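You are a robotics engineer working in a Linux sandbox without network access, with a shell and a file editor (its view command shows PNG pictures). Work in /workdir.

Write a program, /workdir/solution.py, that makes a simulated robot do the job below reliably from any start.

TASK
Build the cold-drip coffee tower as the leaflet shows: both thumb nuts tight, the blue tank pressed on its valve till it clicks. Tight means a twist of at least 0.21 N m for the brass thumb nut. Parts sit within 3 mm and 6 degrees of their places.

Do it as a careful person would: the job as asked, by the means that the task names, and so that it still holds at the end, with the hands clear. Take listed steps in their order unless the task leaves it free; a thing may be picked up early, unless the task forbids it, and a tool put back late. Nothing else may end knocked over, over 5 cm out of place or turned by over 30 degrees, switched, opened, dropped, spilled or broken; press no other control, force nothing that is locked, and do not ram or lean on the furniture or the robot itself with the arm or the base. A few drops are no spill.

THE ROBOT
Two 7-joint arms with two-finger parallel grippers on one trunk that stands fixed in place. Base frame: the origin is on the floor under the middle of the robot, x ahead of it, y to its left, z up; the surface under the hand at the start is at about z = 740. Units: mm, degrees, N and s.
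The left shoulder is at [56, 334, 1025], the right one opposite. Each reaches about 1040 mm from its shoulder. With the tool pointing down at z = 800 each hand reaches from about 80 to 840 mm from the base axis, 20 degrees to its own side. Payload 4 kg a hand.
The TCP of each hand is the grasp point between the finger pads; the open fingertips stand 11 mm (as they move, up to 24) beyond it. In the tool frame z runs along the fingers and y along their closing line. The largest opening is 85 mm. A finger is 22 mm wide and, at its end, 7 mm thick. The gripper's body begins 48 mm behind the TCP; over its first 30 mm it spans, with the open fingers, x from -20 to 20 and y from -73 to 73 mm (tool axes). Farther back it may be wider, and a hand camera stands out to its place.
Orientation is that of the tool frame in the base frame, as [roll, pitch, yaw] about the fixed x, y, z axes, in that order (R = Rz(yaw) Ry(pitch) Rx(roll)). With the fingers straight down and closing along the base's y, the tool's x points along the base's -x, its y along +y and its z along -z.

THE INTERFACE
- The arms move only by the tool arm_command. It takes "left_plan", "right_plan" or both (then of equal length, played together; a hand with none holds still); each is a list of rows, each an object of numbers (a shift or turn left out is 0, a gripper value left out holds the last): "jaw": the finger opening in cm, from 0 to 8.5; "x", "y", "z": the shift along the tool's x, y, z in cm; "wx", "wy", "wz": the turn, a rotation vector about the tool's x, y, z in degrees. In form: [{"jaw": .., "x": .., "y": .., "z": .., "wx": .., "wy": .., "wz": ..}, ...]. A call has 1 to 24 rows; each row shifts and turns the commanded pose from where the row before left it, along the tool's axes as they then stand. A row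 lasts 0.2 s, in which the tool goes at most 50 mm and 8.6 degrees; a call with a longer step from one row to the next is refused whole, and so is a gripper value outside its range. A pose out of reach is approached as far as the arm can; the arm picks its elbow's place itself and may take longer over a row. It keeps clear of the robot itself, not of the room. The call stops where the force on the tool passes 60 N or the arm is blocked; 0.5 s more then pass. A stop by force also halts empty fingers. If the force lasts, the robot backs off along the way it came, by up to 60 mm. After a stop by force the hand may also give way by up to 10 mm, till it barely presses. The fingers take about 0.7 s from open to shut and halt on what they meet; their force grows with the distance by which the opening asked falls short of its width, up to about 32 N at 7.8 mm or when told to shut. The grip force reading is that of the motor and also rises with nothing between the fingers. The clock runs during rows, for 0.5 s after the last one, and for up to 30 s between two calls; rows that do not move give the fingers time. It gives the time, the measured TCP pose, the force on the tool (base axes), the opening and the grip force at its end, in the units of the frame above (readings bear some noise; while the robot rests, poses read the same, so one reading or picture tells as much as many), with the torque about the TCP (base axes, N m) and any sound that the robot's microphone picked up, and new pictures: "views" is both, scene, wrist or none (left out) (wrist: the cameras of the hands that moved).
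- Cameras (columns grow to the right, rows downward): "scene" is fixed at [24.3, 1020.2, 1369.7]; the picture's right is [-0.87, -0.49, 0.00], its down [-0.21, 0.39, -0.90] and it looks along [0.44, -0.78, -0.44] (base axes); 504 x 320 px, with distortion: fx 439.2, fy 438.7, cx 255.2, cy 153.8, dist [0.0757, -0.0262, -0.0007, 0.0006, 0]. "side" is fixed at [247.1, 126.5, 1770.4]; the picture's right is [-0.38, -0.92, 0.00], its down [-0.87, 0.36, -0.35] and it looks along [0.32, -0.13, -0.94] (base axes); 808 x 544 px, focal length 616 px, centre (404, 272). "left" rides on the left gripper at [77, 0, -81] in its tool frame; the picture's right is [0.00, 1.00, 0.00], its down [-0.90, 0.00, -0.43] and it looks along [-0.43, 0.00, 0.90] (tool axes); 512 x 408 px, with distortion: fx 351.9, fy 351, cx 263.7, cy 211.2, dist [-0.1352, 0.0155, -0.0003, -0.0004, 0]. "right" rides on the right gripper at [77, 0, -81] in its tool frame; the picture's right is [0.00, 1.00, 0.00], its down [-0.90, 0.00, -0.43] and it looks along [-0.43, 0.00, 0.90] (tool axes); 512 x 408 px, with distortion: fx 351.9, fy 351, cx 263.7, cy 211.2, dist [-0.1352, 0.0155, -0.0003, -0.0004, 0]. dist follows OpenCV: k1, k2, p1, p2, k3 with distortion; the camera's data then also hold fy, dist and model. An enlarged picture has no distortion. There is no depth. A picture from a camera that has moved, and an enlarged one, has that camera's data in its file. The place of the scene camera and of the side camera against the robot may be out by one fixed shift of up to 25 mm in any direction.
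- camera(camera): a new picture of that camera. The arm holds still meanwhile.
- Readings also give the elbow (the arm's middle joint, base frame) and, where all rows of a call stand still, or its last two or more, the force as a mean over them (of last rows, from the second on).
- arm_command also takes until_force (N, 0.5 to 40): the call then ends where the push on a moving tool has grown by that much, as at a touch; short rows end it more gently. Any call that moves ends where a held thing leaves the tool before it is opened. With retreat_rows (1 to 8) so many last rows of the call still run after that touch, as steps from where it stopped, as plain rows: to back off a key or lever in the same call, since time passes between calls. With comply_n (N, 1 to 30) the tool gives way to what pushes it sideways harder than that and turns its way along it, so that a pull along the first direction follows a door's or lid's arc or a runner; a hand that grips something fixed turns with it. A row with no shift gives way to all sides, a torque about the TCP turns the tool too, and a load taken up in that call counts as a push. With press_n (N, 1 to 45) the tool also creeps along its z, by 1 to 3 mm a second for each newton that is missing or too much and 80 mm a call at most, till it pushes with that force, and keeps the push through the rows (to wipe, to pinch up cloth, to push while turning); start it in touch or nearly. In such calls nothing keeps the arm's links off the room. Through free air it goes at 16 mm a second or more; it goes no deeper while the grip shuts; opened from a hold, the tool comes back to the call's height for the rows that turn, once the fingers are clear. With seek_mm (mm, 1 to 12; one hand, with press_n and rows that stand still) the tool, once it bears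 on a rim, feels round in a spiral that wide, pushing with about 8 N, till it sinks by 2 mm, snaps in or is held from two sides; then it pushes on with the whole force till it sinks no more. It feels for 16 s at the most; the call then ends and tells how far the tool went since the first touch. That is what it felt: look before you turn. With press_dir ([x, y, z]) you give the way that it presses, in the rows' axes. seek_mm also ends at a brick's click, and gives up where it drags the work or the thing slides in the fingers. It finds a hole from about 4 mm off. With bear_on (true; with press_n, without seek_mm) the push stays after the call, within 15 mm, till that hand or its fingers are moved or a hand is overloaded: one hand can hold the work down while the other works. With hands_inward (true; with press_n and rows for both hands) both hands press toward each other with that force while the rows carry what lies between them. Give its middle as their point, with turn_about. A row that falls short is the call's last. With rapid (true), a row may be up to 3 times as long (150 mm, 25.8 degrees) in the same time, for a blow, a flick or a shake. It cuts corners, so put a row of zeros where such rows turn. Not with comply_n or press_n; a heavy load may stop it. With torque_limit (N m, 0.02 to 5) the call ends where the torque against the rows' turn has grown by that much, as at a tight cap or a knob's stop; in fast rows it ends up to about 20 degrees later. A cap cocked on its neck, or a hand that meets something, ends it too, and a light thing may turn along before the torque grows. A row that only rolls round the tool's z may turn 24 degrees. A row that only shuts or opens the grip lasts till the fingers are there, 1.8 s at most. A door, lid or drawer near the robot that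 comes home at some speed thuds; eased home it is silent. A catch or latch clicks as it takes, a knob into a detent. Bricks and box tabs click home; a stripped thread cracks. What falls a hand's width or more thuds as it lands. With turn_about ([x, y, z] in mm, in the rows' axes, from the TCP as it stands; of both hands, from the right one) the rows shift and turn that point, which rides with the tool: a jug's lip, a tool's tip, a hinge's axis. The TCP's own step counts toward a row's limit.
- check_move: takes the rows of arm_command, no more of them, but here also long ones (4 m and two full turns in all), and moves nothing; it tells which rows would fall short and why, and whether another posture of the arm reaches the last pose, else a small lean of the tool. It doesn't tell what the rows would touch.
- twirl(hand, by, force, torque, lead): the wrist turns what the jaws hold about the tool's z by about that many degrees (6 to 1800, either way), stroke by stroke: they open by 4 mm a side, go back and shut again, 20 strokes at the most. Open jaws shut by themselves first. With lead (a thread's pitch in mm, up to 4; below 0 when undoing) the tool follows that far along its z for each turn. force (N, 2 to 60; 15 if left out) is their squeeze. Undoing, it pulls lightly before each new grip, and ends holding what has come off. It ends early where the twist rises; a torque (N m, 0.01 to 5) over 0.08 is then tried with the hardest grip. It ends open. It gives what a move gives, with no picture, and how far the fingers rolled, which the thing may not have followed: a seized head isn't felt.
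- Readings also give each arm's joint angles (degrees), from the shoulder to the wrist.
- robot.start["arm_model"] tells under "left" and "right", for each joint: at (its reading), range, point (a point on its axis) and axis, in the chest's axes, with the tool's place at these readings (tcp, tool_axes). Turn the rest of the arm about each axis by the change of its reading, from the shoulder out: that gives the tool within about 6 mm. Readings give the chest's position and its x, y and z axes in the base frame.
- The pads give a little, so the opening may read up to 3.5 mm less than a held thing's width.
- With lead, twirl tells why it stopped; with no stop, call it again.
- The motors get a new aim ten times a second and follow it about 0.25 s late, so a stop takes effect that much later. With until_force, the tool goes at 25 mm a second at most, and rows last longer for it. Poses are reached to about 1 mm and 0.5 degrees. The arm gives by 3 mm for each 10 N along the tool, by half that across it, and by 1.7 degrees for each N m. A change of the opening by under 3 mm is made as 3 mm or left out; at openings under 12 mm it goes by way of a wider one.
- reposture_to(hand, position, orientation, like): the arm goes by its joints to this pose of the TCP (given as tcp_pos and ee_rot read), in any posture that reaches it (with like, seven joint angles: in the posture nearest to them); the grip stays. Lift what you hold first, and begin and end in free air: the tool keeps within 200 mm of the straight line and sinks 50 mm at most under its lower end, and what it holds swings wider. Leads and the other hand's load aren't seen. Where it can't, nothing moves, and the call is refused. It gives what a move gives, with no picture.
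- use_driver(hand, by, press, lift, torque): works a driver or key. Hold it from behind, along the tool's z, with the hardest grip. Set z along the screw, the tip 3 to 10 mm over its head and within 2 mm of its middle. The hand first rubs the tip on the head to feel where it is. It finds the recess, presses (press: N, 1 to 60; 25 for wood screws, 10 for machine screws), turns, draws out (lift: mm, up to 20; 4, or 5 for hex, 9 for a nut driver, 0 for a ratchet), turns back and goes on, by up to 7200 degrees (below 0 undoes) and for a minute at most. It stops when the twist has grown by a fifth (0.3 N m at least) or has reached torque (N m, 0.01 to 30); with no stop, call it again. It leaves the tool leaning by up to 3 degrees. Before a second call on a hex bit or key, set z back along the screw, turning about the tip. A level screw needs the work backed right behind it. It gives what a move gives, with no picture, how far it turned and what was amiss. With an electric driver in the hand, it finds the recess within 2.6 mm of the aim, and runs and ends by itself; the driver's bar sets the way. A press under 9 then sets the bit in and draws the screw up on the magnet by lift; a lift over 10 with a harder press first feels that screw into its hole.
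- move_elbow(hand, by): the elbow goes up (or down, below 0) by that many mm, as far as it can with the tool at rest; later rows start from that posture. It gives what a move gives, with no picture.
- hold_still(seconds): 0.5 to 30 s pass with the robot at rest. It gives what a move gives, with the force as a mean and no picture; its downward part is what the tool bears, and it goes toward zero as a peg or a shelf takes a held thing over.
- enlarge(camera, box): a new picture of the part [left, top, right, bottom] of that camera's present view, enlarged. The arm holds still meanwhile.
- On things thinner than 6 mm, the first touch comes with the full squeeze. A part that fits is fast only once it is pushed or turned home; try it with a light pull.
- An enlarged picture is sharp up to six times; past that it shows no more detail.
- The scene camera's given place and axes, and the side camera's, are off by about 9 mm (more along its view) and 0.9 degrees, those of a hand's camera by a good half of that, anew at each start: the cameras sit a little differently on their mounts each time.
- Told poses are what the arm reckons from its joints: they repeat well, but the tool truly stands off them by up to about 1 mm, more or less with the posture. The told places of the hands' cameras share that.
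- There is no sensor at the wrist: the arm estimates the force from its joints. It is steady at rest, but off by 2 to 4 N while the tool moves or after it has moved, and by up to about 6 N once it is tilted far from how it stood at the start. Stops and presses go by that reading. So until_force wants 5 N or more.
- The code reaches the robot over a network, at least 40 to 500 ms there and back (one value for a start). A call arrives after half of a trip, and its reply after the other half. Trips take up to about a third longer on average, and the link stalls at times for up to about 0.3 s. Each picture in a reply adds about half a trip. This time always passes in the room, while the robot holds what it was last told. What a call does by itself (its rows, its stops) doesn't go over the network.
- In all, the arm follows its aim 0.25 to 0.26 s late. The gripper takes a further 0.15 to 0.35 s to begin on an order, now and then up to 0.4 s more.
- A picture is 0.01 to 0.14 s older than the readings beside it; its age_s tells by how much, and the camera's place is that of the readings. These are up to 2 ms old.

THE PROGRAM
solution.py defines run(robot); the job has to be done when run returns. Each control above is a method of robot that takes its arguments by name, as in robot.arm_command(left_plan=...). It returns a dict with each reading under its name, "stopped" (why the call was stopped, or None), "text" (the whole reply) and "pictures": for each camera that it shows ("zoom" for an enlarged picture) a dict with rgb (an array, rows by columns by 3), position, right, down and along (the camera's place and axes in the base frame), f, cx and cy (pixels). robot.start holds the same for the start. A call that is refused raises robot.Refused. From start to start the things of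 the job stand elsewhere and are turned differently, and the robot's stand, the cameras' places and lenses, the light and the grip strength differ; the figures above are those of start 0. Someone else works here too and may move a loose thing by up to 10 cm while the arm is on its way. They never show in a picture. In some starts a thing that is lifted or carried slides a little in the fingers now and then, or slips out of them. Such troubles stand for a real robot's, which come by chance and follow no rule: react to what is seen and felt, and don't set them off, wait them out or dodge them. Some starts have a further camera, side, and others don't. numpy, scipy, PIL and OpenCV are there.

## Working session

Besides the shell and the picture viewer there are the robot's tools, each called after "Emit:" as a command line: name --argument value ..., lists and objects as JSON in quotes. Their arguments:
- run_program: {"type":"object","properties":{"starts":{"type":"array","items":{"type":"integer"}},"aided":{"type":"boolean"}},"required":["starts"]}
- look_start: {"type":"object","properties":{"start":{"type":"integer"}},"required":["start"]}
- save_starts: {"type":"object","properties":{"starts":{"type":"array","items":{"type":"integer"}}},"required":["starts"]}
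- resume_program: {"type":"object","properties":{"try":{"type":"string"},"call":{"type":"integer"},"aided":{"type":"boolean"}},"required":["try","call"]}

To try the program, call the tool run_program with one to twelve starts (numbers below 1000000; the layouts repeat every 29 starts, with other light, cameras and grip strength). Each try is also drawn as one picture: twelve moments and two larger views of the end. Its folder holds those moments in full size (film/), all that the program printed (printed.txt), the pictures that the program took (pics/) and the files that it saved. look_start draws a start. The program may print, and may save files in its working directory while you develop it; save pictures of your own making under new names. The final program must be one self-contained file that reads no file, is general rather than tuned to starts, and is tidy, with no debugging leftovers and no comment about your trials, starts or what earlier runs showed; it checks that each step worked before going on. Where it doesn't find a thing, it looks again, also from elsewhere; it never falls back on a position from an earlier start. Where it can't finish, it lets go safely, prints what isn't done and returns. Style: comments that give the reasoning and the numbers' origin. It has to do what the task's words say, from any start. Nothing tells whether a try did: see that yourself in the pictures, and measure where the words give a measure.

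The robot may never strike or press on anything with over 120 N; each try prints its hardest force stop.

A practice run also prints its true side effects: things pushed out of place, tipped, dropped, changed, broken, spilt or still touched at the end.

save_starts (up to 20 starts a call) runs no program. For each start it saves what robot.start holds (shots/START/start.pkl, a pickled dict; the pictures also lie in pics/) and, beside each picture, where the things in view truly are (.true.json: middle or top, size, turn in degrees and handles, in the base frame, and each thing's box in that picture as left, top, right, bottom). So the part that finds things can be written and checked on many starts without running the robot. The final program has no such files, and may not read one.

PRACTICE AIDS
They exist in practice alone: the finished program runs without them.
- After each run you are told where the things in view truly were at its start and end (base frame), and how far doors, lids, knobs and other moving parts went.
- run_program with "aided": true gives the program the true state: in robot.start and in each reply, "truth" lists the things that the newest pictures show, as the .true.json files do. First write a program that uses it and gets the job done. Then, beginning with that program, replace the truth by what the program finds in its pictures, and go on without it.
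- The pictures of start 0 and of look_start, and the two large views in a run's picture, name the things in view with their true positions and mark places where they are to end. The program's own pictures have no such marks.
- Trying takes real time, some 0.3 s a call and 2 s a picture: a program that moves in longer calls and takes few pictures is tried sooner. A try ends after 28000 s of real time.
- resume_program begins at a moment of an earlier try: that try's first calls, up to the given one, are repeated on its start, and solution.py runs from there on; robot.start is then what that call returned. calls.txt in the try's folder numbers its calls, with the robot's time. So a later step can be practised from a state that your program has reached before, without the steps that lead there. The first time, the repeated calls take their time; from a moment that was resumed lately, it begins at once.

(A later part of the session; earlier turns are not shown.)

```bash
cd /workdir; cat src/a_model.py src/b_vision.py
```

```text
"""Builds the cold-drip coffee tower with the two hand cameras.

The table is surveyed, each camera's mount is calibrated, and the parts are
stacked in the leaflet's order. Every part is looked at before it is gripped,
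in the hand, and in its seat. Lengths are mm, angles degrees, forces N.

A hand's pose is (x, y, z, azimuth, pitch): the azimuth is the direction of the
camera's side of the gripper, and the pitch swings the fingertips that way. The
closing line stays level, so a part set down at the pitch it was picked with
stands upright.
"""
import re
from collections import Counter
from contextlib import contextmanager, suppress
from copy import copy
from dataclasses import dataclass, replace
from functools import lru_cache
from itertools import combinations

import cv2
import numpy as np
from scipy.ndimage import maximum_filter
from scipy.optimize import least_squares, milp
from scipy.spatial import ConvexHull
from scipy.spatial.transform import Rotation

TABLE = 740.0


class Trouble(Exception):
    """A step did not work out; the message says how."""


# ---------------------------------------------------------------- geometry

def wrap(angle):
    return (angle + 180) % 360 - 180


def heading(angle):
    """Level unit vectors for an array of azimuths."""
    a = np.radians(angle)
    return np.stack([np.cos(a), np.sin(a), 0 * a], -1)


def unit(v):
    return v / np.linalg.norm(v, axis=-1, keepdims=True)


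def spin(rotvec):
    return Rotation.from_rotvec(rotvec, degrees=True).as_matrix()


def angle_about(a, b, axis):
    return np.degrees(np.arctan2((np.cross(a, b) * axis).sum(-1), (a * b).sum(-1)))


def tool_axes(pose):
    """The tool's axes, as columns, for an array of poses."""
    out = heading(pose[..., 3])
    pitch = np.radians(pose[..., 4:5])
    x = out * np.cos(pitch) + UP * np.sin(pitch)
    z = out * np.sin(pitch) - UP * np.cos(pitch)
    return np.stack([x, np.cross(z, x), z], -1)


def moved(pose, shift):
    return pose + np.append(shift, [0, 0])


def grid(*axes):
    return np.stack(np.meshgrid(*axes, indexing="ij"), -1).reshape(-1, len(axes))


def spaced(low, high, step):
    return np.linspace(low, high, int(np.ceil((high - low) / step)) + 1)


UP = np.array([0.0, 0.0, 1.0])

# ------------------------------------------------------------------- parts

ALL, NEAR, FAR = 0, 1, -1  # the half of a rim that the part itself leaves in view
POST = 70.0                # the posts stand this far to each side of the ring


@dataclass(frozen=True)
class Kind:
    """A part's shape in its own frame: origin under its middle, x along it."""
    solids: tuple        # (x, half length, half width, rounding, top)
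    rims: tuple = ()     # circular edges (x, radius, height, half in view)
    walls: tuple = ()    # cylinders seen in outline (x, radius, bottom, top)
    lines: tuple = ()    # straight edges (from, to)
    profile: tuple = ()  # a round part's whole contour (radius, height), for when it has fallen
    rings: tuple = ()    # further circles on that contour and in its ends
    rests: tuple = ()    # tilts in which it can lie, or from which it drops onto its foot
    face: tuple = ()     # a circle on which its colour shows (x, radius, height)
    tint: tuple = ()     # log ratios of that colour to the table's: green, red/green, blue/green
    width: float = 0.0   # its width where it is gripped
    tip: float = 0.0     # the fingertips' height over its foot
    offset: float = 0.0  # the grip's distance from its middle, camera side
    lean: float = 45.0   # the largest pitch that it can be seated with
    seat: float = 0.0    # its foot's height over the table in the tower
    lead: float = 0.0    # the way down from the first possible touch to the seat

    @property
    def oblong(self):
        return self.solids[0][1] > 0

    @property
    def top(self):
        return max(solid[4] for solid in self.solids)

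    @property
    def radius(self):
        return max(np.hypot(s[1], s[2]) + s[3] for s in self.solids)

    @property
    def hub(self):
        """The height of the middle of its widest stretch."""
        heights = [z for radius, z in self.profile if radius > self.radius - 1]
        return (heights[0] + heights[-1]) / 2


def cylinder(radius, top, x=0.0):
    return x, 0.0, 0.0, radius, top


def outline(half_length, half_width, z):
    corners = [(half_length * a, half_width * b, z) for a, b in ((1, 1), (-1, 1), (-1, -1), (1, -1))]
    return tuple(zip(corners, corners[1:] + corners[:1]))


def at_posts(*features):
    return tuple((x, *rest) for x in (-POST, POST) for rest in features)


# The sizes are measured on the parts from several sides, to about 0.2 mm.
KINDS = {
    "base": Kind(
        face=(0, 21, 22), tint=(-0.8, 0.39, -0.33),
        solids=((0, 100, 55, 0, 22), cylinder(33, 29))
        + at_posts((0, 0, 11, 113), (0, 0, 8, 196), (0, 0, 4, 218)),
        rims=((0, 29.5, 29, ALL), (0, 33, 29, ALL))
        + at_posts((11, 22, NEAR), (11, 113, NEAR), (8, 195, ALL), (3, 218, ALL)),
        walls=at_posts((11, 22, 112), (8, 113, 195), (4, 196, 217)),
        lines=outline(100, 55, 22)),
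    "post": Kind(
        solids=(cylinder(8, 218),),
        rims=((0, 3, 218, ALL), (0, 8, 195, ALL)),
        walls=((0, 8, 170, 195), (0, 4, 196, 217)), width=16, tip=160),
    "carafe": Kind(
        profile=((27.3, 0), (28.5, 1.2), (28.6, 40), (28.7, 50), (28.4, 60)), rings=((28.5, 4), (25.3, 59.5)),
        rests=(90, 180),
        face=(0, 14, 3), tint=(-0.15, -0.06, 0.04),
        solids=(cylinder(28.5, 60),),
        rims=((0, 28.5, 60, ALL), (0, 25.5, 60, ALL), (0, 28.7, 50, ALL), (0, 28.7, 40, ALL),
              (0, 28.5, 3, NEAR)),
        width=57, tip=40, seat=22, lead=7),
    "funnel": Kind(
        profile=((24, 0), (25, 8), (28.5, 8), (28.5, 16)), rings=((5, 0), (25, 16)), rests=(78, 180),
        face=(0, 14, 6), tint=(-1.6, 0, 0.07),
        solids=(cylinder(28.5, 16),),
        rims=((0, 28.5, 16, ALL), (0, 25, 16, ALL), (0, 18, 8, FAR), (0, 5, 0, ALL),
              (0, 28.5, 8, NEAR)),
        width=57, tip=7.5, seat=74, lead=8),
    "dark board": Kind(
        face=(42, 14, 12), tint=(-0.5, 0.35, -0.3),
        solids=((0, 90, 29, 0, 12),),
        rims=((0, 22.4, 12, ALL),) + at_posts((8.5, 12, ALL)),
        lines=outline(90, 29, 12), width=58, tip=2, offset=22, seat=112, lead=106),
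    "cup": Kind(
        profile=((20.5, 0), (22, 1.5), (22, 22), (27, 22), (27, 54)), rings=((23.7, 53.3),), rests=(77, 90, 180),
        face=(0, 14, 22), tint=(-0.8, 0.55, -0.78),
        solids=(cylinder(27, 54),),
        rims=((0, 27, 54, ALL), (0, 24, 53.2, ALL), (0, 24, 26.5, ALL), (0, 18.7, 21.5, FAR),
              (0, 27, 21.5, NEAR)),
        width=54, tip=36, seat=102, lead=22),
    "filter": Kind(
        profile=((17.7, 0), (18, 2.5), (2.5, 2.5), (2.5, 29.5), (6.5, 29.5), (6.5, 40.3), (5.3, 41.5)),
        rests=(12, 107, 180),
        face=(0, 13, 3), tint=(-0.2, -0.03, 0.09),
        solids=(cylinder(18, 3), cylinder(6.4, 42)),
        rims=((0, 18, 2.5, ALL), (0, 6.4, 40.5, ALL), (0, 5.5, 41.5, ALL), (0, 6.3, 29.7, NEAR)),
        walls=((0, 6.4, 30, 40),), width=13, tip=32, lean=5, seat=105.5, lead=51),
    "spreader": Kind(
        profile=((23, 0), (23.5, 7), (28.1, 7), (28.1, 15)), rings=((25, 15),), rests=(78, 180),
        face=(0, 21, 10), tint=(0.32, 0.04, -0.03),
        solids=(cylinder(28.1, 15),),
        rims=((0, 28.1, 15, ALL), (0, 25, 15, ALL), (0, 20, 6.5, FAR), (0, 28.1, 7, NEAR)),
        width=56, tip=6.5, seat=149, lead=7),
    "pale board": Kind(
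        face=(42, 14, 12), tint=(0.45, 0.13, -0.35),
        solids=((0, 90, 29, 0, 12),),
        rims=((0, 8.4, 12, ALL),) + at_posts((4.5, 12, ALL)),
        lines=outline(90, 29, 12), width=58, tip=2, seat=196, lead=22),
    "nut": Kind(
        profile=((8.7, 0), (8.7, 4), (13.7, 4), (13.7, 14)), rings=((4.8, 0), (4.4, 14)), rests=(90, 180),
        face=(0, 9.5, 14), tint=(-0.1, 0.3, -1.25),
        solids=(cylinder(14, 14),),
        rims=((0, 13.7, 14, ALL), (0, 4.4, 14, ALL), (0, 13.6, 4, NEAR)),
        width=28, tip=3, lean=0, seat=215, lead=3),
    "valve": Kind(
        profile=((2, 0), (8, 6), (8, 22), (18.8, 22), (18.8, 26), (7, 26), (7, 41), (5.7, 42)),
        rings=((7.1, 31.3), (7.1, 32.6)), rests=(57, 127, 180),
        face=(0, 13, 26), tint=(0, 0.05, -0.07),
        solids=(cylinder(19, 26), cylinder(7, 42)),
        rims=((0, 18.8, 26, ALL), (0, 5.7, 42, ALL), (0, 7, 41, ALL), (0, 7, 32, NEAR)),
        walls=((0, 7, 26, 41),), width=14, tip=29, seat=186, lead=22),
    "tank": Kind(
        profile=((28.5, 0), (28.5, 66)), rings=((7.5, 0), (25.5, 65.5)), rests=(90, 180),
        face=(0, 14, 33), tint=(-0.6, -0.52, 0.42),
        solids=(cylinder(28.5, 66),),
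        rims=((0, 28.5, 66, ALL), (0, 25.5, 65.3, ALL), (0, 28.5, 1, NEAR), (0, 25.5, 12, FAR)),
        walls=((0, 28.5, 0, 66),), width=57, tip=42, seat=212, lead=16),
    "lid": Kind(
        profile=((24.3, 0), (25, 7), (28.5, 7), (28.5, 11.2), (8, 12), (8, 22), (6, 24)), rests=(70, 150, 180),
        face=(0, 19, 12), tint=(-0.8, 0.4, -0.34),
        solids=(cylinder(28.5, 12), cylinder(8, 24)),
        rims=((0, 28.5, 11.2, ALL), (0, 6, 24, ALL), (0, 8, 22, ALL), (0, 8, 12, NEAR)),
        width=16, tip=14, seat=271, lead=7),
    "tube": Kind(
        face=(0, 11, 28), tint=(0.4, 0.13, -0.35),
        solids=(cylinder(14, 29),),
        rims=((0, 13.7, 28, ALL), (0, 8.5, 28, ALL))),
    "leaflet": Kind(
        solids=tuple((97 + d / 2, 97 - d / 2, 210, 0, 2 * d + 45) for d in range(0, 111, 22)),
        lines=(((0, -210, 0), (0, 210, 0)), ((0, -210, 0), (100, -210, 198)), ((0, 210, 0), (100, 210, 198)))),
}


@dataclass(eq=False)
class Thing:
    name: str
    place: np.ndarray  # the middle of its foot
    axes: np.ndarray
    fallen: bool = False

    @property
    def kind(self):
        return KINDS[self.name]

    @property
    def yaw(self):
        return np.degrees(np.arctan2(-self.axes[0, 1], self.axes[1, 1]))

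    @property
    def tilt(self):
        return np.degrees(np.arccos(np.clip(self.axes[2, 2], -1, 1)))

    @property
    def middle(self):
        return self.to_world(UP * self.kind.top / 2)

    @property
    def width(self):
        """Its width between the fingers; a fallen part is taken where it is widest."""
        return 2 * self.kind.radius if self.fallen else self.kind.width

    def is_at(self, seat):
        """Whether it is in a seat; on the seat's rim it would be, or seem, 3 mm or more away."""
        return not self.fallen and np.linalg.norm(self.place - seat.place) < 2.8

    def to_world(self, points):
        return self.place + np.asarray(points, float) @ self.axes.T

    def footing(self, index=0):
        """Points round the foot of one of its solids."""
        x, half_length, half_width, radius, _ = self.kind.solids[index]
        if radius:
            return self.to_world([x, 0, 0] + radius * heading(spaced(0, 340, 20)))
        sides = [np.linspace(a, b, 20) for a, b in outline(half_length, half_width, 0)]
        return self.to_world([x, 0, 0] + np.vstack(sides))

    def bodies(self):
        """For each of its solids, points whose hull holds it."""
        if self.fallen:
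            circles = [self.to_world(radius * heading(spaced(0, 340, 20)) + UP * z) for radius, z in self.kind.profile]
            return [np.vstack(pair) for pair in zip(circles, circles[1:])]
        return [np.vstack([self.footing(i), self.footing(i) + solid[4] * self.axes[:, 2]])
                for i, solid in enumerate(self.kind.solids)]

    def corners(self):
        return np.vstack(self.bodies())

    def overlaps(self, other):
        return any(next(a.gaps(np.vstack([b.middle, (b.middle + 3 * b.bodies()[0]) / 4])))[0].min() <= 0
                   for a, b in ((self, other), (other, self)))

    def gaps(self, points, posts_only=False):
        """For each of its solids: the points' level distance from it, and its top."""
        if self.fallen:
            spread = np.linalg.norm((self.corners() - self.middle)[:, :2], axis=1).max()
            yield np.linalg.norm((points - self.middle)[..., :2], axis=-1) - spread, self.corners()[:, 2].max()
            return
        local = (points - self.place) @ self.axes
        for x, half_length, half_width, radius, top in self.kind.solids:
            if posts_only and x == 0:
                continue
            along = np.maximum(abs(local[..., 0] - x) - half_length, 0)
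            across = np.maximum(abs(local[..., 1]) - half_width, 0)
            yield np.hypot(along, across) - radius, self.place[2] + top

    def edges(self, eye):
        """Points on the edges that an eye there sees, and the edges' directions."""
        kind, eye = self.kind, (eye - self.place) @ self.axes
        rims, walls = kind.rims, kind.walls
        if self.fallen:
            rims = [(0, *circle, ALL) for circle in kind.profile + kind.rings]
            walls = [(0, radius, bottom, top) for (radius, bottom), (upper, top) in zip(kind.profile, kind.profile[1:])
                     if top > bottom + 2 and abs(upper - radius) < 1]
        points, tangents, lines = [], [], list(kind.lines)
        for x, radius, z, half in rims:
            out = heading(np.linspace(0, 360, int(16 + 1.5 * radius), endpoint=False))
            rim = [x, 0, z] + radius * out
            seen = half * ((eye - rim) * out).sum(1) >= 0
            points.append(rim[seen])
            tangents.append(np.cross(UP, out[seen]))
        for x, radius, bottom, top in walls:
            distance = np.hypot(eye[0] - x, eye[1])
            if distance > 2 * radius:
                toward, aside = np.arctan2(eye[1], eye[0] - x), np.arccos(radius / distance)
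                for out in heading(np.degrees([toward - aside, toward + aside])):
                    lines.append(([x, 0, bottom] + radius * out, [x, 0, top] + radius * out))
        for a, b in np.array(lines, float):
            count = int(np.clip(np.linalg.norm(b - a) / 5, 4, 24))
            points.append(np.linspace(a, b, count + 2)[1:-1])
            tangents.append(np.tile(unit(b - a), (count, 1)))
        points, tangents = np.vstack(points), np.vstack(tangents)
        if self.fallen:  # which of them it hides itself is found along the lines of sight
            x, y, z = (points[:, None] + unit(eye - points)[:, None] * np.geomspace(1, 60, 30)[:, None]).T
            radii, heights = np.transpose(kind.profile)
            seen = (np.hypot(x, y) > np.interp(z, heights, radii, 0, 0) - 0.3).all(0)
            points, tangents = points[seen], tangents[seen]
        return self.to_world(points), tangents @ self.axes.T


def standing(name, xy, yaw=0.0, height=0.0):
    return Thing(name, np.array([xy[0], xy[1], TABLE + height], float), spin(UP * yaw))


def lying(name, xy, azimuth, tilt, floor=TABLE):
    """A round part with its middle over xy, tilted so that its foot points along the azimuth."""
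    thing = Thing(name, np.zeros(3), spin(UP * azimuth) @ spin([0, -tilt, 0]), fallen=True)
    thing.place = np.append(xy[:2] - thing.middle[:2], floor - thing.corners()[:, 2].min())
    return thing


# -------------------------------------------------------------------- hand

UPPER_ARM, FOREARM, WRIST = 420.8, 314.4, 309.5  # from the robot's arm model


def tip_length(opening):
    """How far the fingertips stand beyond the TCP; the linkage advances them as they shut."""
    return np.interp(opening, [10, 28, 40, 57, 70, 85], [24.3, 23.5, 22.3, 19.5, 16, 11])


@lru_cache
def finger_points(opening, side):
    """One finger with its links and its half of the palm, in the tool frame."""
    inner, tip = opening / 2, tip_length(opening)
    knuckle = max(inner + 35, 69)
    # Cuts across it, from the palm to the tip: z, half thickness in x, least and greatest y.
    cuts = np.array([(-105, 20, 0, 38), (-90, 20, 0, knuckle), (-73, 20, 0, knuckle), (-48, 20, 0, inner + 35),
                     (tip - 45, 16, inner, inner + 35), (tip - 32, 13.5, inner, inner + 15),
                     (tip - 7, 11, inner, inner + 13), (tip, 11, inner, inner + 7)])
    layers = np.vstack([np.linspace(a, b, int((b[0] - a[0]) / 9) + 2)[1:] for a, b in zip(cuts, cuts[1:])])
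    return np.vstack([grid([-half, 0, half], side * spaced(low, min(high, 75), 9), [z]) for z, half, low, high in layers])


def hand_points(openings):
    """Points on those faces of the hand that can come down on something."""
    def slab(x0, x1, half_width, *levels):
        return grid(spaced(x0, x1, 8), spaced(-half_width, half_width, 8), levels)

    ring = heading(spaced(0, 348, 12))
    body = [radius * ring + UP * z for radius, z in
            ((28, -105), (38, -105), (38, -125), (42, -150), (46, -190), (46, -240), (50, -300))]
    fingers = [finger_points(opening, side) for opening in openings for side in (1, -1)]
    return np.vstack([*fingers, *body,
                      slab(63, 98, 14, -83), slab(35, 63, 10, -112),     # camera and its strut
                      slab(-55, -31, 18, -84), slab(-55, -55, 18, -122),  # cable box
                      slab(40, 80, 47, -145)])                            # the arm's vision module


def posture(side, pose, swivel=15):
    """Joint angles, shoulder-to-wrist distance, elbow and wrist for an array of poses.

    The elbow is taken as up and swivelled outward by some degrees, as the arm likes to stand.
    """
    axes = tool_axes(pose)
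    shoulder = np.array([58, 335 * side, 1025])
    wrist = pose[..., :3] - WRIST * axes[..., 2]
    stretch = np.linalg.norm(wrist - shoulder, axis=-1, keepdims=True)
    line = (wrist - shoulder) / stretch
    outward = unit(np.cross(UP, line))
    rise = np.cos(np.radians(swivel)) * np.cross(line, outward) + np.sin(np.radians(swivel)) * side * outward
    along = np.minimum((UPPER_ARM ** 2 - FOREARM ** 2 + stretch ** 2) / (2 * stretch), UPPER_ARM - 1)
    elbow = shoulder + along * line + np.sqrt(UPPER_ARM ** 2 - along ** 2) * rise
    upper, fore, fingers = unit(elbow - shoulder), unit(wrist - elbow), axes[..., 2]
    hinges = [unit(np.cross(a, b)) for a, b in ((UP, upper), (upper, fore), (fore, fingers))]
    joints = np.stack([
        -side * np.degrees(np.arctan2(upper[..., 1], upper[..., 0])), angle_about(UP, upper, hinges[0]),
        side * angle_about(hinges[0], hinges[1], upper), angle_about(upper, fore, hinges[1]),
        side * angle_about(hinges[1], hinges[2], fore), angle_about(fore, fingers, hinges[2]),
        side * angle_about(hinges[2], -axes[..., 1], fingers)], -1)
    return joints, stretch[..., 0], elbow, wrist


def skew(thing, azimuth):
    """How far an azimuth is off a board's length, whichever end it points to."""
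    return wrap(2 * (azimuth - thing.yaw)) / 2 * thing.name.endswith("board")


def grip_pose(thing, azimuth, pitch):
    """The poses that put the pads on a thing, for arrays of azimuths and pitches."""
    kind = thing.kind
    azimuth, pitch = np.broadcast_arrays(azimuth, pitch)
    pose = np.stack([0 * pitch, 0 * pitch, 0 * pitch, azimuth, pitch], -1).astype(float)
    axes = tool_axes(pose)
    if thing.fallen:
        # The hub goes 11 mm in from each edge of the pads, unless they would touch the table.
        hub = thing.to_world(UP * kind.hub)
        spare = hub[2] - 11 * abs(axes[..., 2, :]).sum(-1, keepdims=True) - thing.corners()[:, 2].min() - 2
        pose[..., :3] = hub - np.minimum(spare, 0) * UP - (tip_length(thing.width - 1) - 11) * axes[..., 2]
        return pose
    # A pitched pad touches nearer its low corner, so that it still covers flat parts.
    corner = np.minimum(7, pitch / 5)[..., None]
    height = kind.tip + (11 - corner) * np.sin(np.radians(pitch))[..., None]
    offset = kind.offset * heading(azimuth - skew(thing, azimuth))
    pose[..., :3] = (thing.place + height * UP + offset
                     + corner * axes[..., 0] - tip_length(kind.width - 1) * axes[..., 2])
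    return pose


# ------------------------------------------------------------------ vision

SLIDE = np.eye(6)[:2]           # twists (shift, turn) of a round thing on a level
SLIDE_TURN = np.eye(6)[[0, 1, 5]]


class View:
    """An enlarged (so undistorted) picture of a hand camera."""

    def __init__(self, picture, arm):
        self.arm, self.rgb = arm, picture["rgb"]
        self.focal, self.centre = picture["f"], np.array([picture["cx"], picture["cy"]])
        self.told_place = np.array(picture["position"], float)
        self.told_axes = np.array([picture[k] for k in ("right", "down", "along")], float)
        self.clear = np.ones(self.rgb.shape[:2], np.float32)
        for side in (1, -1):
            finger = finger_points(arm.opening, side)
            self.hide([arm.to_world(finger[(finger[:, 2] > -50) & (abs(finger[:, 1]) >= arm.opening / 2)])])

    @property
    def eye(self):
        return self.told_place + self.arm.mount[:3] @ self.told_axes

    def project(self, points):
        axes = spin(self.arm.mount[3:]) @ self.told_axes
        local = (points - self.eye) @ axes.T
        return self.focal * local[..., :2] / np.maximum(local[..., 2:], 1) + self.centre

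    def hide(self, bodies):
        """Marks the parts of the picture that bodies with these corners cover."""
        self.clear, self.fields = self.clear.copy(), {}
        for corners in bodies:
            hull = cv2.convexHull(np.clip(self.project(corners), -9000, 9000).astype(np.int32))
            cv2.fillConvexPoly(self.clear, hull, 0)
        return self

    def sample(self, image, pixels):
        flat = pixels.reshape(-1, pixels.shape[-2], 2).astype(np.float32)
        rows = [cv2.remap(image, flat[i:i + 30000], None, cv2.INTER_LINEAR) for i in range(0, len(flat), 30000)]
        return np.concatenate(rows).reshape(pixels.shape[:-1] + image.shape[2:])

    def edge_field(self, blur):
        """Edge directions as double-angle vectors, so that grain averages to nothing.

        Each edge is divided by the edge energy round it. Clear glass then counts as
        much as black plastic, whatever the light.
        """
        if 0 not in self.fields:
            image = cv2.GaussianBlur(self.rgb.astype(np.float32), (0, 0), 0.8)
            gx, gy = cv2.Scharr(image, -1, 1, 0) / 32, cv2.Scharr(image, -1, 0, 1) / 32
            xx, yy, xy = (gx * gx).sum(2), (gy * gy).sum(2), (gx * gy).sum(2)
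            around = cv2.GaussianBlur(xx + yy, (0, 0), 3) + 3 * np.median(xx + yy) + 0.5
            self.fields[0] = np.dstack([xx - yy, 2 * xy]) * (self.clear / around)[..., None]
        if blur not in self.fields:
            self.fields[blur] = cv2.GaussianBlur(self.fields[0], (0, 0), blur)
        return self.fields[blur]

    def edge_match(self, points, tangents, blur=0):
        """How well an edge runs through each point: about 2 on a clean one, 0 on none."""
        pixels = self.project(points)
        dx, dy = np.moveaxis(self.project(points + 0.2 * tangents) - pixels, -1, 0)
        found = self.sample(self.edge_field(blur), pixels)
        return (found[..., 0] * (dy * dy - dx * dx) - found[..., 1] * 2 * dx * dy) / (dx * dx + dy * dy + 1e-9)

    def circle_match(self, radius):
        """For each pixel, how well an edge runs round it at that many pixels."""
        y, x = np.mgrid[-int(radius) - 1:int(radius) + 2, -int(radius) - 1:int(radius) + 2]
        squared = x * x + y * y + 1e-6
        ring = np.maximum(0, 1 - abs(np.sqrt(squared) - radius))
        return sum(cv2.filter2D(self.edge_field(0.6)[..., i], -1, ring * wave / squared / ring.sum())
                   for i, wave in enumerate((x * x - y * y, 2 * x * y)))

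    def shows(self, points):
        """The share of the points that are in the picture and not hidden."""
        return self.sample(self.clear, self.project(points)).mean()

    def colour(self, points):
        """The median log colour of the points in view, as green, red/green, blue/green."""
        pixels = self.project(points)
        seen = self.sample(self.rgb, pixels)[self.sample(self.clear, pixels) > 0.99]
        if len(seen) < 4:
            return np.full(3, np.nan)
        red, green, blue = np.median(np.log(seen + 12.0), 0)  # the 12 tames the grain in black
        return np.array([green, red - green, blue - green])

    def tint(self, thing):
        """A thing's colour against the table round it, which cancels exposure and cast."""
        x, radius, z = thing.kind.face
        out = thing.footing() - thing.place
        return (self.colour(thing.to_world([x, 0, z] + radius * heading(spaced(0, 345, 15))))
                - self.colour(thing.place + out + 22 * unit(out)))


def fit(views, thing, twists, spans):
    """Moves a model along the given twists till its edges lie on those in the views.

    Returns the moved thing and its mean edge match, which is low if it is mostly hidden.
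    """
    edges = [thing.edges(view.eye) for view in views]
    pivot = edges[0][0].mean(0)
    pixels = [np.linalg.norm(pivot - view.eye) / view.focal for view in views]  # their size there
    # Turns count by how far they move the thing's rim.
    per_unit = np.hypot(np.linalg.norm(twists[:, :3], axis=1),
                        np.radians(thing.kind.radius) * np.linalg.norm(twists[:, 3:], axis=1))
    spans = np.array(spans) * per_unit

    def matches(tries, step):
        motion = (tries / per_unit) @ twists
        turns, places = spin(motion[:, 3:]).transpose(0, 2, 1), (pivot + motion[:, :3])[:, None]
        return np.mean([view.edge_match((points - pivot) @ turns + places, tangents @ turns,
                                        max(0.6, round(0.5 * step / pixel, 1))).mean(1)
                        for view, pixel, (points, tangents) in zip(views, pixels, edges)], 0)

    # A coarse search, whose best few peaks and the first guess are each refined.
    step = max(1.0, 1.5 * min(pixels), (np.prod(2 * spans) / 1500) ** (1 / len(spans)))
    ticks = [np.arange(-n, n + 1) * step for n in np.ceil(spans / step)]
    tries = grid(*ticks)
    score = matches(tries, step)
    peaks = np.flatnonzero(score == maximum_filter(score.reshape([len(t) for t in ticks]), 3).ravel())
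    best = np.vstack([0 * spans, tries[peaks[np.argsort(-score[peaks])[:3]]]])
    while step > 0.3 * min(pixels):
        step /= 2
        tries = best[:, None] + grid(*[[-step, 0, step]] * len(spans))
        score = matches(np.vstack(tries), step).reshape(len(best), -1)
        best = tries[np.arange(len(best)), score.argmax(1)]
    motion = best[(score.max(1) - 0.1 * np.linalg.norm(best / spans.max(), axis=1)).argmax()] / per_unit @ twists
    turn = spin(motion[3:])
    found = replace(thing, place=pivot + motion[:3] + turn @ (thing.place - pivot), axes=turn @ thing.axes)
    total = seen = count = 0
    for view in views:
        points, tangents = found.edges(view.eye)
        total += view.edge_match(points, tangents, 0.6).sum()
        seen += view.sample(view.clear, view.project(points)).sum()
        count += len(points)
    return found, total / max(seen, 0.35 * count)


# The hand's turn against the arm, its height, and its shift back and aside from a mark.
# Near and far sights part a turn of the camera from a shift; sights in the picture's
# corners give its roll and its shift along the view.
CALIBRATION_POSES = ((-105, 100, 60, 0), (-105, 110, 0, 60), (-105, 270, 0, 0),
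                     (0, 270, 40, 110), (0, 270, 40, -110), (0, 100, 0, 0),
                     (105, 100, 60, 0), (105, 110, 0, -60), (105, 270, 0, 0))


def solve_mount(arm, mark, views):
    """Sets the mount and the mark's place so that all sights agree; False if they don't."""
    middle = mark.kind.rims[0][2] * UP
    for span in (13, 2, 1):
        sights = []
        for view in views:
            found, match = fit([view], mark, np.eye(6)[:3], [span, span, span / 2])
            if match > FOUND:
                sights.append((view, view.project(found.to_world(middle)), np.linalg.norm(found.to_world(middle) - view.eye)))
        if len(sights) < len(views) - 2:
            break

        def misses(x):
            arm.mount, point = x[:6], np.append(x[6:], TABLE) + middle
            rows = [np.append((view.project(point) - pixel) * distance / view.focal,
                              0.2 * (np.linalg.norm(point - view.eye) - distance))  # size gives distance less well
                    for view, pixel, distance in sights]
            return np.concatenate(rows + [x[:3] * 0.03, x[3:6] * 0.2])

        result = least_squares(misses, np.append(arm.mount, mark.place[:2]), loss="soft_l1", f_scale=0.3)
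        arm.mount, mark.place = result.x[:6], np.append(result.x[6:], TABLE)
    else:
        if np.percentile(abs(result.fun), 90) < 0.6:
            return True
    arm.mount = np.zeros(6)
    return False
```

```bash
cd /workdir; cat src/c_arm.py src/d_plan.py src/e_find.py
```

```text
# --------------------------------------------------------------------- arm

MAX_STRETCH = 727.0  # shoulder to wrist; the elbow is then still bent by 17 degrees


class Arm:
    """One arm with its gripper and camera.

    Rows are relative, so a move to a pose starts from the measured one. That is
    right in free air only; in contact the arm is shifted by given amounts.
    """

    def __init__(self, robot, name, readings):
        self.robot, self.name, self.readings = robot, name, readings
        self.side = 1 if name == "left" else -1
        self.mount = np.zeros(6)  # the camera's true shift and turn, in its own axes
        self.load = None          # the thing in the fingers
        self.hold = None          # its place and axes in the tool frame
        self.bias = np.zeros(3)   # how far a sight of it in the air is off, in that frame
        self.match = 0.0          # its edge match when it was gripped
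        self.clicked = False      # whether a click was heard since then
        lens = robot.start["pictures"][name]
        self.lens = lens
        self.lens_place = (np.array(lens["position"]) - self.place) @ self.axes
        self.lens_axes = np.array([lens[k] for k in ("right", "down", "along")]) @ self.axes

    def reading(self, key):
        return self.readings[f"{self.name}_{key}"]

    @property
    def place(self):
        return np.array(self.reading("tcp_pos"), float)

    @property
    def axes(self):
        return Rotation.from_euler("xyz", self.reading("ee_rot"), degrees=True).as_matrix()

    @property
    def pose(self):
        axes = self.axes
        return np.append(self.place, np.degrees([np.arctan2(axes[0, 1], -axes[1, 1]),
                                                 np.arctan2(axes[2, 0], -axes[2, 2])]))

    @property
    def opening(self):
        return self.reading("width")

    @property
    def holding(self):
        return self.load is not None and self.opening > self.load.width - 5

    def to_world(self, points):
        return self.place + points @ self.axes.T

    def held(self):
        """Where the load is now."""
        place, axes = self.hold
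        return replace(self.load, place=self.to_world(place), axes=self.axes @ axes)

    def load_points(self):
        """The load's corners in the tool frame, as a list that is empty without one."""
        return [(self.held().corners() - self.place) @ self.axes] if self.load else []

    def note_hold(self, thing):
        self.hold = (thing.place - self.place) @ self.axes, self.axes.T @ thing.axes

    def call(self, control, **arguments):
        try:
            reply = getattr(self.robot, control)(**arguments)
        except self.robot.Refused as refusal:
            raise Trouble(f"the {self.name} arm refused a move: {refusal}") from None
        self.readings.update(reply)
        self.clicked |= bool(re.search("heard:.*(snap|click)", reply["text"]))
        return reply

    def play(self, frames, jaw=None, **options):
        """Runs through (place, axes) frames, the first being where the tool is.

        Returns why the arm stopped, or None.
        """
        rows = []
        for (place, axes), (next_place, next_axes) in zip(frames, frames[1:]):
            shift = (next_place - place) @ axes / 10
            turn = Rotation.from_matrix(axes.T @ next_axes).as_rotvec(degrees=True)
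            rows.append(dict(zip(("x", "y", "z", "wx", "wy", "wz"), map(float, [*shift, *turn]))))
        if jaw is not None:
            rows[0]["jaw"] = float(jaw) / 10
        for first in range(0, len(rows), 24):
            reply = self.call("arm_command", **{f"{self.name}_plan": rows[first:first + 24]}, **options)
            if reply["stopped"]:
                return reply["stopped"]
        return None

    def follow(self, path, speed=40.0, **options):
        """Follows a list of poses, the first being the present one, easing in and out."""
        path = np.array(path, float)
        steps = np.diff(path, axis=0)
        rows = np.maximum(np.linalg.norm(steps[:, :3], axis=1) / speed, np.linalg.norm(steps[:, 3:], axis=1) / 7)
        clock = np.append(0, np.cumsum(rows + 1e-6))
        pace = np.ones(1) / 3
        while pace.sum() < clock[-1]:
            ramp = np.arange(1, len(pace) + 2) / 3
            pace = np.minimum(1, np.minimum(ramp, ramp[::-1]))
        ticks = np.cumsum(pace) * clock[-1] / pace.sum()
        poses = np.stack([np.interp(ticks, clock, column) for column in path.T], -1)
        return self.play([(self.place, self.axes), *zip(poses[:, :3], tool_axes(poses))], **options)

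    def move_to(self, pose, **options):
        start = self.pose
        start[3] = pose[3] + wrap(start[3] - pose[3])
        return self.follow([start, pose], **options)

    def shift(self, vector, speed=30.0, **options):
        count = int(np.ceil(np.linalg.norm(vector) / speed + 1e-6))
        return self.play([(self.place + vector * i / count, self.axes) for i in range(count + 1)], **options)

    def settle(self, pose):
        """Brings the tool within 0.3 mm of a pose.

        The joints stick for steps under about 1 mm, so each correction is made at the
        end of a 4 mm swing that always comes from the same side.
        """
        goal = tool_axes(pose)
        swing = 4 * heading(self.bearing(pose) + 135) + 4 * UP
        for attempt in range(7):
            miss = pose[:3] - self.place
            twist = Rotation.from_matrix(goal @ self.axes.T).as_rotvec(degrees=True)
            if np.hypot(*miss[:2]) < 0.3 and abs(miss[2]) < 1 and np.linalg.norm(twist) < 0.3:
                return
            if np.linalg.norm(miss) > 20 or np.linalg.norm(twist) > 6:
                raise Trouble(f"the {self.name} arm does not get to its place")
            gain = 0.7 if attempt else 1.0
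            away = self.place + swing, spin(UP) @ self.axes
            self.play([(self.place, self.axes), away, away,
                       (self.place + gain * miss, spin(gain * twist) @ self.axes)])

    def seek(self):
        """Feels round for the hole that the load has just missed, pressing straight down."""
        self.play([(self.place, self.axes)] * 2, press_n=10, seek_mm=4, press_dir=(-UP @ self.axes).tolist())

    def set_jaw(self, opening):
        return self.play([(self.place, self.axes)] * 2, jaw=opening)

    def bearing(self, pose):
        return np.degrees(np.arctan2(pose[..., 1] - 335 * self.side, pose[..., 0] - 58))

    def reposture(self, pose):
        """Goes to a pose by the joints, into the posture that the planner counts on, if there is a way."""
        angles = Rotation.from_matrix(tool_axes(pose)).as_euler("xyz", degrees=True)
        with suppress(Trouble):
            self.call("reposture_to", hand=self.name, position=pose[:3].tolist(), orientation=angles.tolist(),
                      like=posture(self.side, pose)[0].tolist())

    def look(self, points=None, margin=0.0):
        """A picture of all that the camera sees, or enlarged round the given points."""
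        size = np.array(self.lens["rgb"].shape[1::-1], float)
        low, high = np.zeros(2), size
        if points is not None:
            local = ((points - self.place) @ self.axes - self.lens_place) @ self.lens_axes.T
            local[:, 2] = np.maximum(local[:, 2], 20)
            pixels = cv2.projectPoints(local, np.zeros(3), np.zeros(3), np.array(
                [[self.lens["f"], 0, self.lens["cx"]], [0, self.lens["fy"], self.lens["cy"]], [0, 0, 1]]),
                np.array(self.lens["dist"], float))[0][:, 0]
            pad = margin * self.lens["f"] / local[:, 2].mean()
            low, high = np.clip(pixels.min(0) - pad, 0, size), np.clip(pixels.max(0) + pad, 0, size)
            half = size / 2 * np.clip(((high - low) / size).max(), 1 / 6, 1)
            middle = np.clip((low + high) / 2, half, size - half)
            low, high = middle - half, middle + half
        reply = self.robot.enlarge(camera=self.name, box=[*map(float, low), *map(float, high)])
        return View(reply["pictures"]["zoom"], self)


# ---------------------------------------------------------------- planning

PITCHES = np.array([0, 5, 12, 20, 28, 36, 44])
SWING = np.linspace(-44, 60, 14)  # pitches for a fallen part; beyond them the hand meets the table
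CARRY = 80.0  # the least height of hand and load in transit: the tallest loose part has 66


def open_width(thing, askew=0.0):
    return min(85, thing.width + 16 + abs(askew) / 2)


def arm_points(side, poses, openings, load=()):
    """World points of hand, load (given in the tool frame) and forearm, for each pose."""
    points = np.vstack([hand_points({round(opening) for opening in openings}), *load])
    points = [poses[:, None, :3] + points @ tool_axes(poses).transpose(0, 2, 1)]
    for swivel in (10, 45):  # the arm picks its elbow's place itself
        _, _, elbow, wrist = posture(side, poses, swivel)
        forearm = wrist[:, None] + np.linspace(-0.1, 0.7, 9)[:, None] * (elbow - wrist)[:, None] - 55 * UP
        aside = 30 * unit(np.cross(UP, elbow - wrist))[:, None]
        points += [forearm, forearm + aside, forearm - aside]
    return np.hstack(points)


def safe_height(points, poses, things):
    """The TCP heights at which those points pass well over or beside everything."""
    rise = TABLE + CARRY - points[..., 2].min(1)
    for thing in things:
        if thing.place[2] + thing.kind.top > TABLE + CARRY - 14:
            for gap, top in thing.gaps(points):
                rise = np.maximum(rise, np.where(gap < 22, top + 14 - points[..., 2], -np.inf).max(1))
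    return poses[:, 2] + rise


def clearance(points, things, touched):
    """The least distance from each set of points to the things.

    All moves to and from a grip are vertical, so a thing counts as filling the space
    under it. Of the things that are meant to be touched, only the posts count.
    """
    least = np.full(len(points), 25.0)
    low, high = points.min((0, 1)), points.max((0, 1))
    for thing in things:
        reach = np.linalg.norm(thing.corners()[:, :2] - thing.place[:2], axis=1).max() + 25
        if (thing.place[:2] > low[:2] - reach).all() and (thing.place[:2] < high[:2] + reach).all():
            near = points[:, points[..., 2].min(0) < thing.place[2] + thing.kind.top + 25]
            for gap, top in thing.gaps(near, posts_only=thing in touched):
                least = np.minimum(least, np.maximum(gap, near[..., 2] - top).min(1, initial=25))
    return least


def strain(side, poses):
    """A cost for postures near the arm's limits, infinite beyond them."""
    joints, stretch, _, _ = posture(side, poses)
    fine = ((stretch < MAX_STRETCH) & (joints[..., 3] < 138) & (abs(joints[..., 4]) < 95)
            & (joints[..., 5] > 15) & (joints[..., 5] < 110) & (abs(joints[..., 6]) < 150))
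    return np.where(fine, (joints[..., 6] / 110) ** 2 + np.maximum(0, stretch - 695) / 15, np.inf)


def rate_poses(side, poses, openings, things, touched=(), load=None):
    """Costs for coming down into poses and going up again, infinite where there is no room.

    The load is given by its points for each pose.
    """
    cost = strain(side, poses) + abs(poses[:, 4]) / 12
    keep = np.isfinite(cost)
    if keep.any():
        poses = poses[keep]
        points = arm_points(side, poses, openings)
        room = clearance(points, things, touched)
        if load is not None:
            points = np.hstack([points, load[keep]])
        poses[:, 2] = np.maximum(poses[:, 2], safe_height(points, poses, things))
        cost[keep] += np.where(room > 3, 30 / np.maximum(room - 2, 1), np.inf) + strain(side, poses)
    return cost


def rate_grips(side, thing, things, touched=(), askew=0.0):
    """Azimuths for holding a standing thing at its place, and their costs by pitch and azimuth.

    A board is held with the hand along it. If the hand comes askew, the fingers swing
    the board square as they shut, and it needs room for that.
    """
    turns = np.arange(0, 360, 7.5)
    if thing.name.endswith("board"):
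        turns = np.unique(grid([0, 180], [-askew, askew]).sum(1))
    azimuths = wrap(thing.yaw + turns)
    poses = grip_pose(thing, azimuths[None], PITCHES[:, None]).reshape(-1, 5)
    swung = thing.place + (thing.footing() - thing.place) @ spin(-skew(thing, poses[:, 3:4]) * UP)
    if thing.name == "post":  # which the shut fingers do touch, and which is not carried
        cost = rate_poses(side, poses, [open_width(thing)], things)
    else:
        cost = rate_poses(side, poses, [thing.width, open_width(thing, askew)], things, touched, swung)
    if askew:
        cost[clearance(swung, things, touched) < 3] = np.inf
    return azimuths, cost.reshape(len(PITCHES), -1)


def spread_out(spots, score, count):
    """The spots with the lowest scores, no two of them alike."""
    chosen, score = [], score.copy()
    while len(chosen) < count and np.isfinite(score).any():
        chosen.append(spots[score.argmin()])
        score[np.linalg.norm(spots - chosen[-1], axis=1) < 35] = np.inf
    return chosen


def post_of(base, along):
    return standing("post", base.to_world([along, 0, 0]), base.yaw)


def barrow_stages(base, end, pull, swing):
    """The base's places while one end is led round and the other trails like a barrow's wheel."""
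    yaws = base.yaw + np.linspace(0, swing, 11)
    ways, half_length = end * heading(yaws), base.kind.solids[0][1]
    trail = np.cumsum(np.vstack([0 * UP, ways[1:] + ways[:-1]]), 0) * pull / 20
    return [standing("base", place, yaw) for place, yaw in zip(base.place + trail + half_length * (ways - ways[0]), yaws)]


@dataclass
class Move:
    """One pick and place."""
    cost: float
    arm: Arm = None
    pitch: float = 0.0
    azimuth: float = 0.0      # at the pick
    end_azimuth: float = 0.0
    goal: Thing = None


def best_move(starts, ends, goal, lean=90):
    """The cheapest hand and pitch, from rate_grips results by arm for both ends."""
    best = Move(np.inf)
    for arm, (azimuths, costs) in starts.items():
        end_azimuths, end_costs = ends[arm]
        totals = np.where(PITCHES <= lean, costs.min(1) + end_costs.min(1), np.inf)
        i = totals.argmin()
        if totals[i] < best.cost:
            best = Move(totals[i], arm, PITCHES[i], azimuths[costs[i].argmin()],
                        end_azimuths[end_costs[i].argmin()], goal)
    return best


# ------------------------------------------------------------------ survey

LIKELY = 0.4  # the least likeness in a survey: a part that is there has 0.55 to 2
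CELL = 4.0  # the step of the search over the table
CELLS = np.stack(np.meshgrid(np.arange(240, 1100, CELL), np.arange(-760, 760, CELL), TABLE, indexing="ij"), -1)[:, :, 0]


def tint_misfit(kind, tint):
    """How far a colour is from a kind's, in units of its spread over lights and views."""
    spread = np.array([0.25, 0.06, 0.08]) + 0.2 * np.abs(kind.tint)
    return np.linalg.norm((tint - kind.tint) / spread)


def find_leaflet(views):
    """The leaflet stands at the back, facing the robot; it is found by its foot and sides."""
    points, tangents = standing("leaflet", (0, 0)).edges(np.zeros(3))
    places = grid(spaced(660, 1080, 7), spaced(-420, 420, 7), [0])
    best = -np.inf, None
    for yaw in spaced(-16, 16, 2):
        turn = spin(UP * yaw).T
        match = sum(view.edge_match(points[::2] @ turn + places[:, None], tangents[::2] @ turn, 2.5).mean(1)
                    for view in views if view.eye[0] > 650)
        best = max(best, (match.max(), standing("leaflet", places[match.argmax()], yaw)), key=lambda b: b[0])
    return best[1]


def peaks_of(score, spacing, count):
    """The cells with the highest scores that are the highest for some cells round."""
    peaks = np.flatnonzero(score == cv2.dilate(score, np.ones((spacing, spacing))))
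    return CELLS.reshape(-1, 3)[peaks[np.argsort(-score.flat[peaks])[:count]]]


def likely_places(views, name, count):
    """Where the downward views agree on circles like a kind's first two rims."""
    votes, seen = 0, 1.0
    for view in views:
        for x, radius, height, _ in KINDS[name].rims[:2]:
            if x == 0:
                pixels = view.project(CELLS + height * UP)
                match = view.circle_match(radius * view.focal / (view.eye[2] - TABLE - height))
                # The widening allows for the cameras' mounts, which may not be known yet.
                votes = votes + view.sample(cv2.dilate(match, np.ones((7, 7))) * view.clear, pixels)
                seen = seen + view.sample(view.clear, pixels)
    return peaks_of(cv2.GaussianBlur(votes / seen, (0, 0), 1), 9, count)


def examine(views, thing):
    """Fits a thing in the views that show it; returns its likeness, by edges and colour, and the thing."""
    shares = np.array([view.shows(thing.edges(view.eye)[0]) for view in views])
    views = [views[i] for i in np.argsort(-shares)[:4] if shares[i] > 0.6]
    if views and thing.kind.oblong:
        thing = fit(views[:1], thing, SLIDE_TURN, [8, 8, 90])[0]
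    twists = SLIDE_TURN if thing.kind.oblong else SLIDE
    fits = [(view, *fit([view], thing, twists, [10, 10, 2][:len(twists)])) for view in views]
    tints = [tint for tint in (view.tint(found) for view, found, _ in fits) if np.isfinite(tint).all()]
    if not tints:
        return -np.inf, thing
    match = sum(match for *_, match in fits) / (len(fits) + 0.3)
    place = np.median([found.place for _, found, _ in fits], 0)
    return match - 0.15 * tint_misfit(thing.kind, np.median(tints, 0)), replace(thing, place=place)


def find_things(views, names, known):
    """The likeliest choice of things of these names that overlap neither each other nor the known ones."""
    views = [copy(view).hide([body for thing in known for body in thing.bodies()]) for view in views]
    sightings = [examine(views, standing(name, place))
                 for name in sorted(set(names)) for place in likely_places(views, name, 8)]
    sightings = [(likeness - LIKELY, thing) for likeness, thing in sightings
                 if likeness > LIKELY and not any(thing.overlaps(other) for other in known)]
    if not sightings:
        return []
    gains, things = zip(*sightings)
    rules = [([thing.name == name for thing in things], names.count(name)) for name in set(names)]
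    rules += [([thing in pair for thing in things], 1) for pair in combinations(things, 2) if Thing.overlaps(*pair)]
    members, limits = zip(*rules)
    choice = milp(-np.array(gains), integrality=1, bounds=(0, 1), constraints=(np.array(members, float), 0, limits))
    return [thing for thing, chosen in zip(things, choice.x) if chosen > 0.5]


def odd_spots(views, known, count):
    """The strongest patches of edges that no known thing explains.

    Only edges in all directions count, which leaves out the table's own borders.
    """
    votes, seen = 0, 0.5
    for view in views:
        view = copy(view).hide([body for thing in known for body in thing.bodies()])
        clear = cv2.erode(view.clear, np.ones((9, 9)))  # shadows and small errors of place
        edges = view.edge_field(0.6) * clear[..., None]
        strength = np.linalg.norm(edges, axis=2, keepdims=True)
        edges = cv2.GaussianBlur(np.dstack([edges, strength]) * (strength > 0.7), (0, 0), 11)
        pixels = view.project(CELLS + 18 * UP)
        weight = view.sample(clear, pixels)
        votes = votes + weight * view.sample(np.sqrt(abs(edges[..., 2] - np.hypot(edges[..., 0], edges[..., 1]))), pixels)
        seen = seen + weight
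    return peaks_of(cv2.GaussianBlur(votes / seen, (0, 0), 2), 21, count)


def best_rest(views, name, place):
    """Tries each way in which a round part can stand or lie near a place; returns the best and its match."""
    def refined(thing):
        twists = np.block([[np.eye(3), np.zeros((3, 3))], [np.zeros((2, 3)), thing.axes.T[:2]]])
        for _ in range(2):  # its outline changes as it turns
            thing, match = fit(views, thing, twists, [1.5, 1.5, 1.5, 5, 5])
        # Upside down, a part can look like an upright one sunk into its floor.
        return thing, match - 0.25 * max(0, place[2] - thing.corners()[:, 2].min() - 1)

    fits = []
    for tilt in (0, *KINDS[name].rests):
        tries = [fit(views, lying(name, place, azimuth, tilt, place[2]), SLIDE, [24, 24])
                 for azimuth in (range(0, 360, 15) if tilt % 180 else [0])]
        fits += [refined(thing) for thing, _ in sorted(tries, key=lambda f: -f[1])[:2]]
    best = max(fits, key=lambda f: f[1])[0]
    if abs(best.tilt - 90) < 10:  # end for end it may differ by little
        fits.append(refined(lying(name, best.middle, best.yaw + 180, 90, place[2])))
    return max(fits, key=lambda f: f[1])
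```

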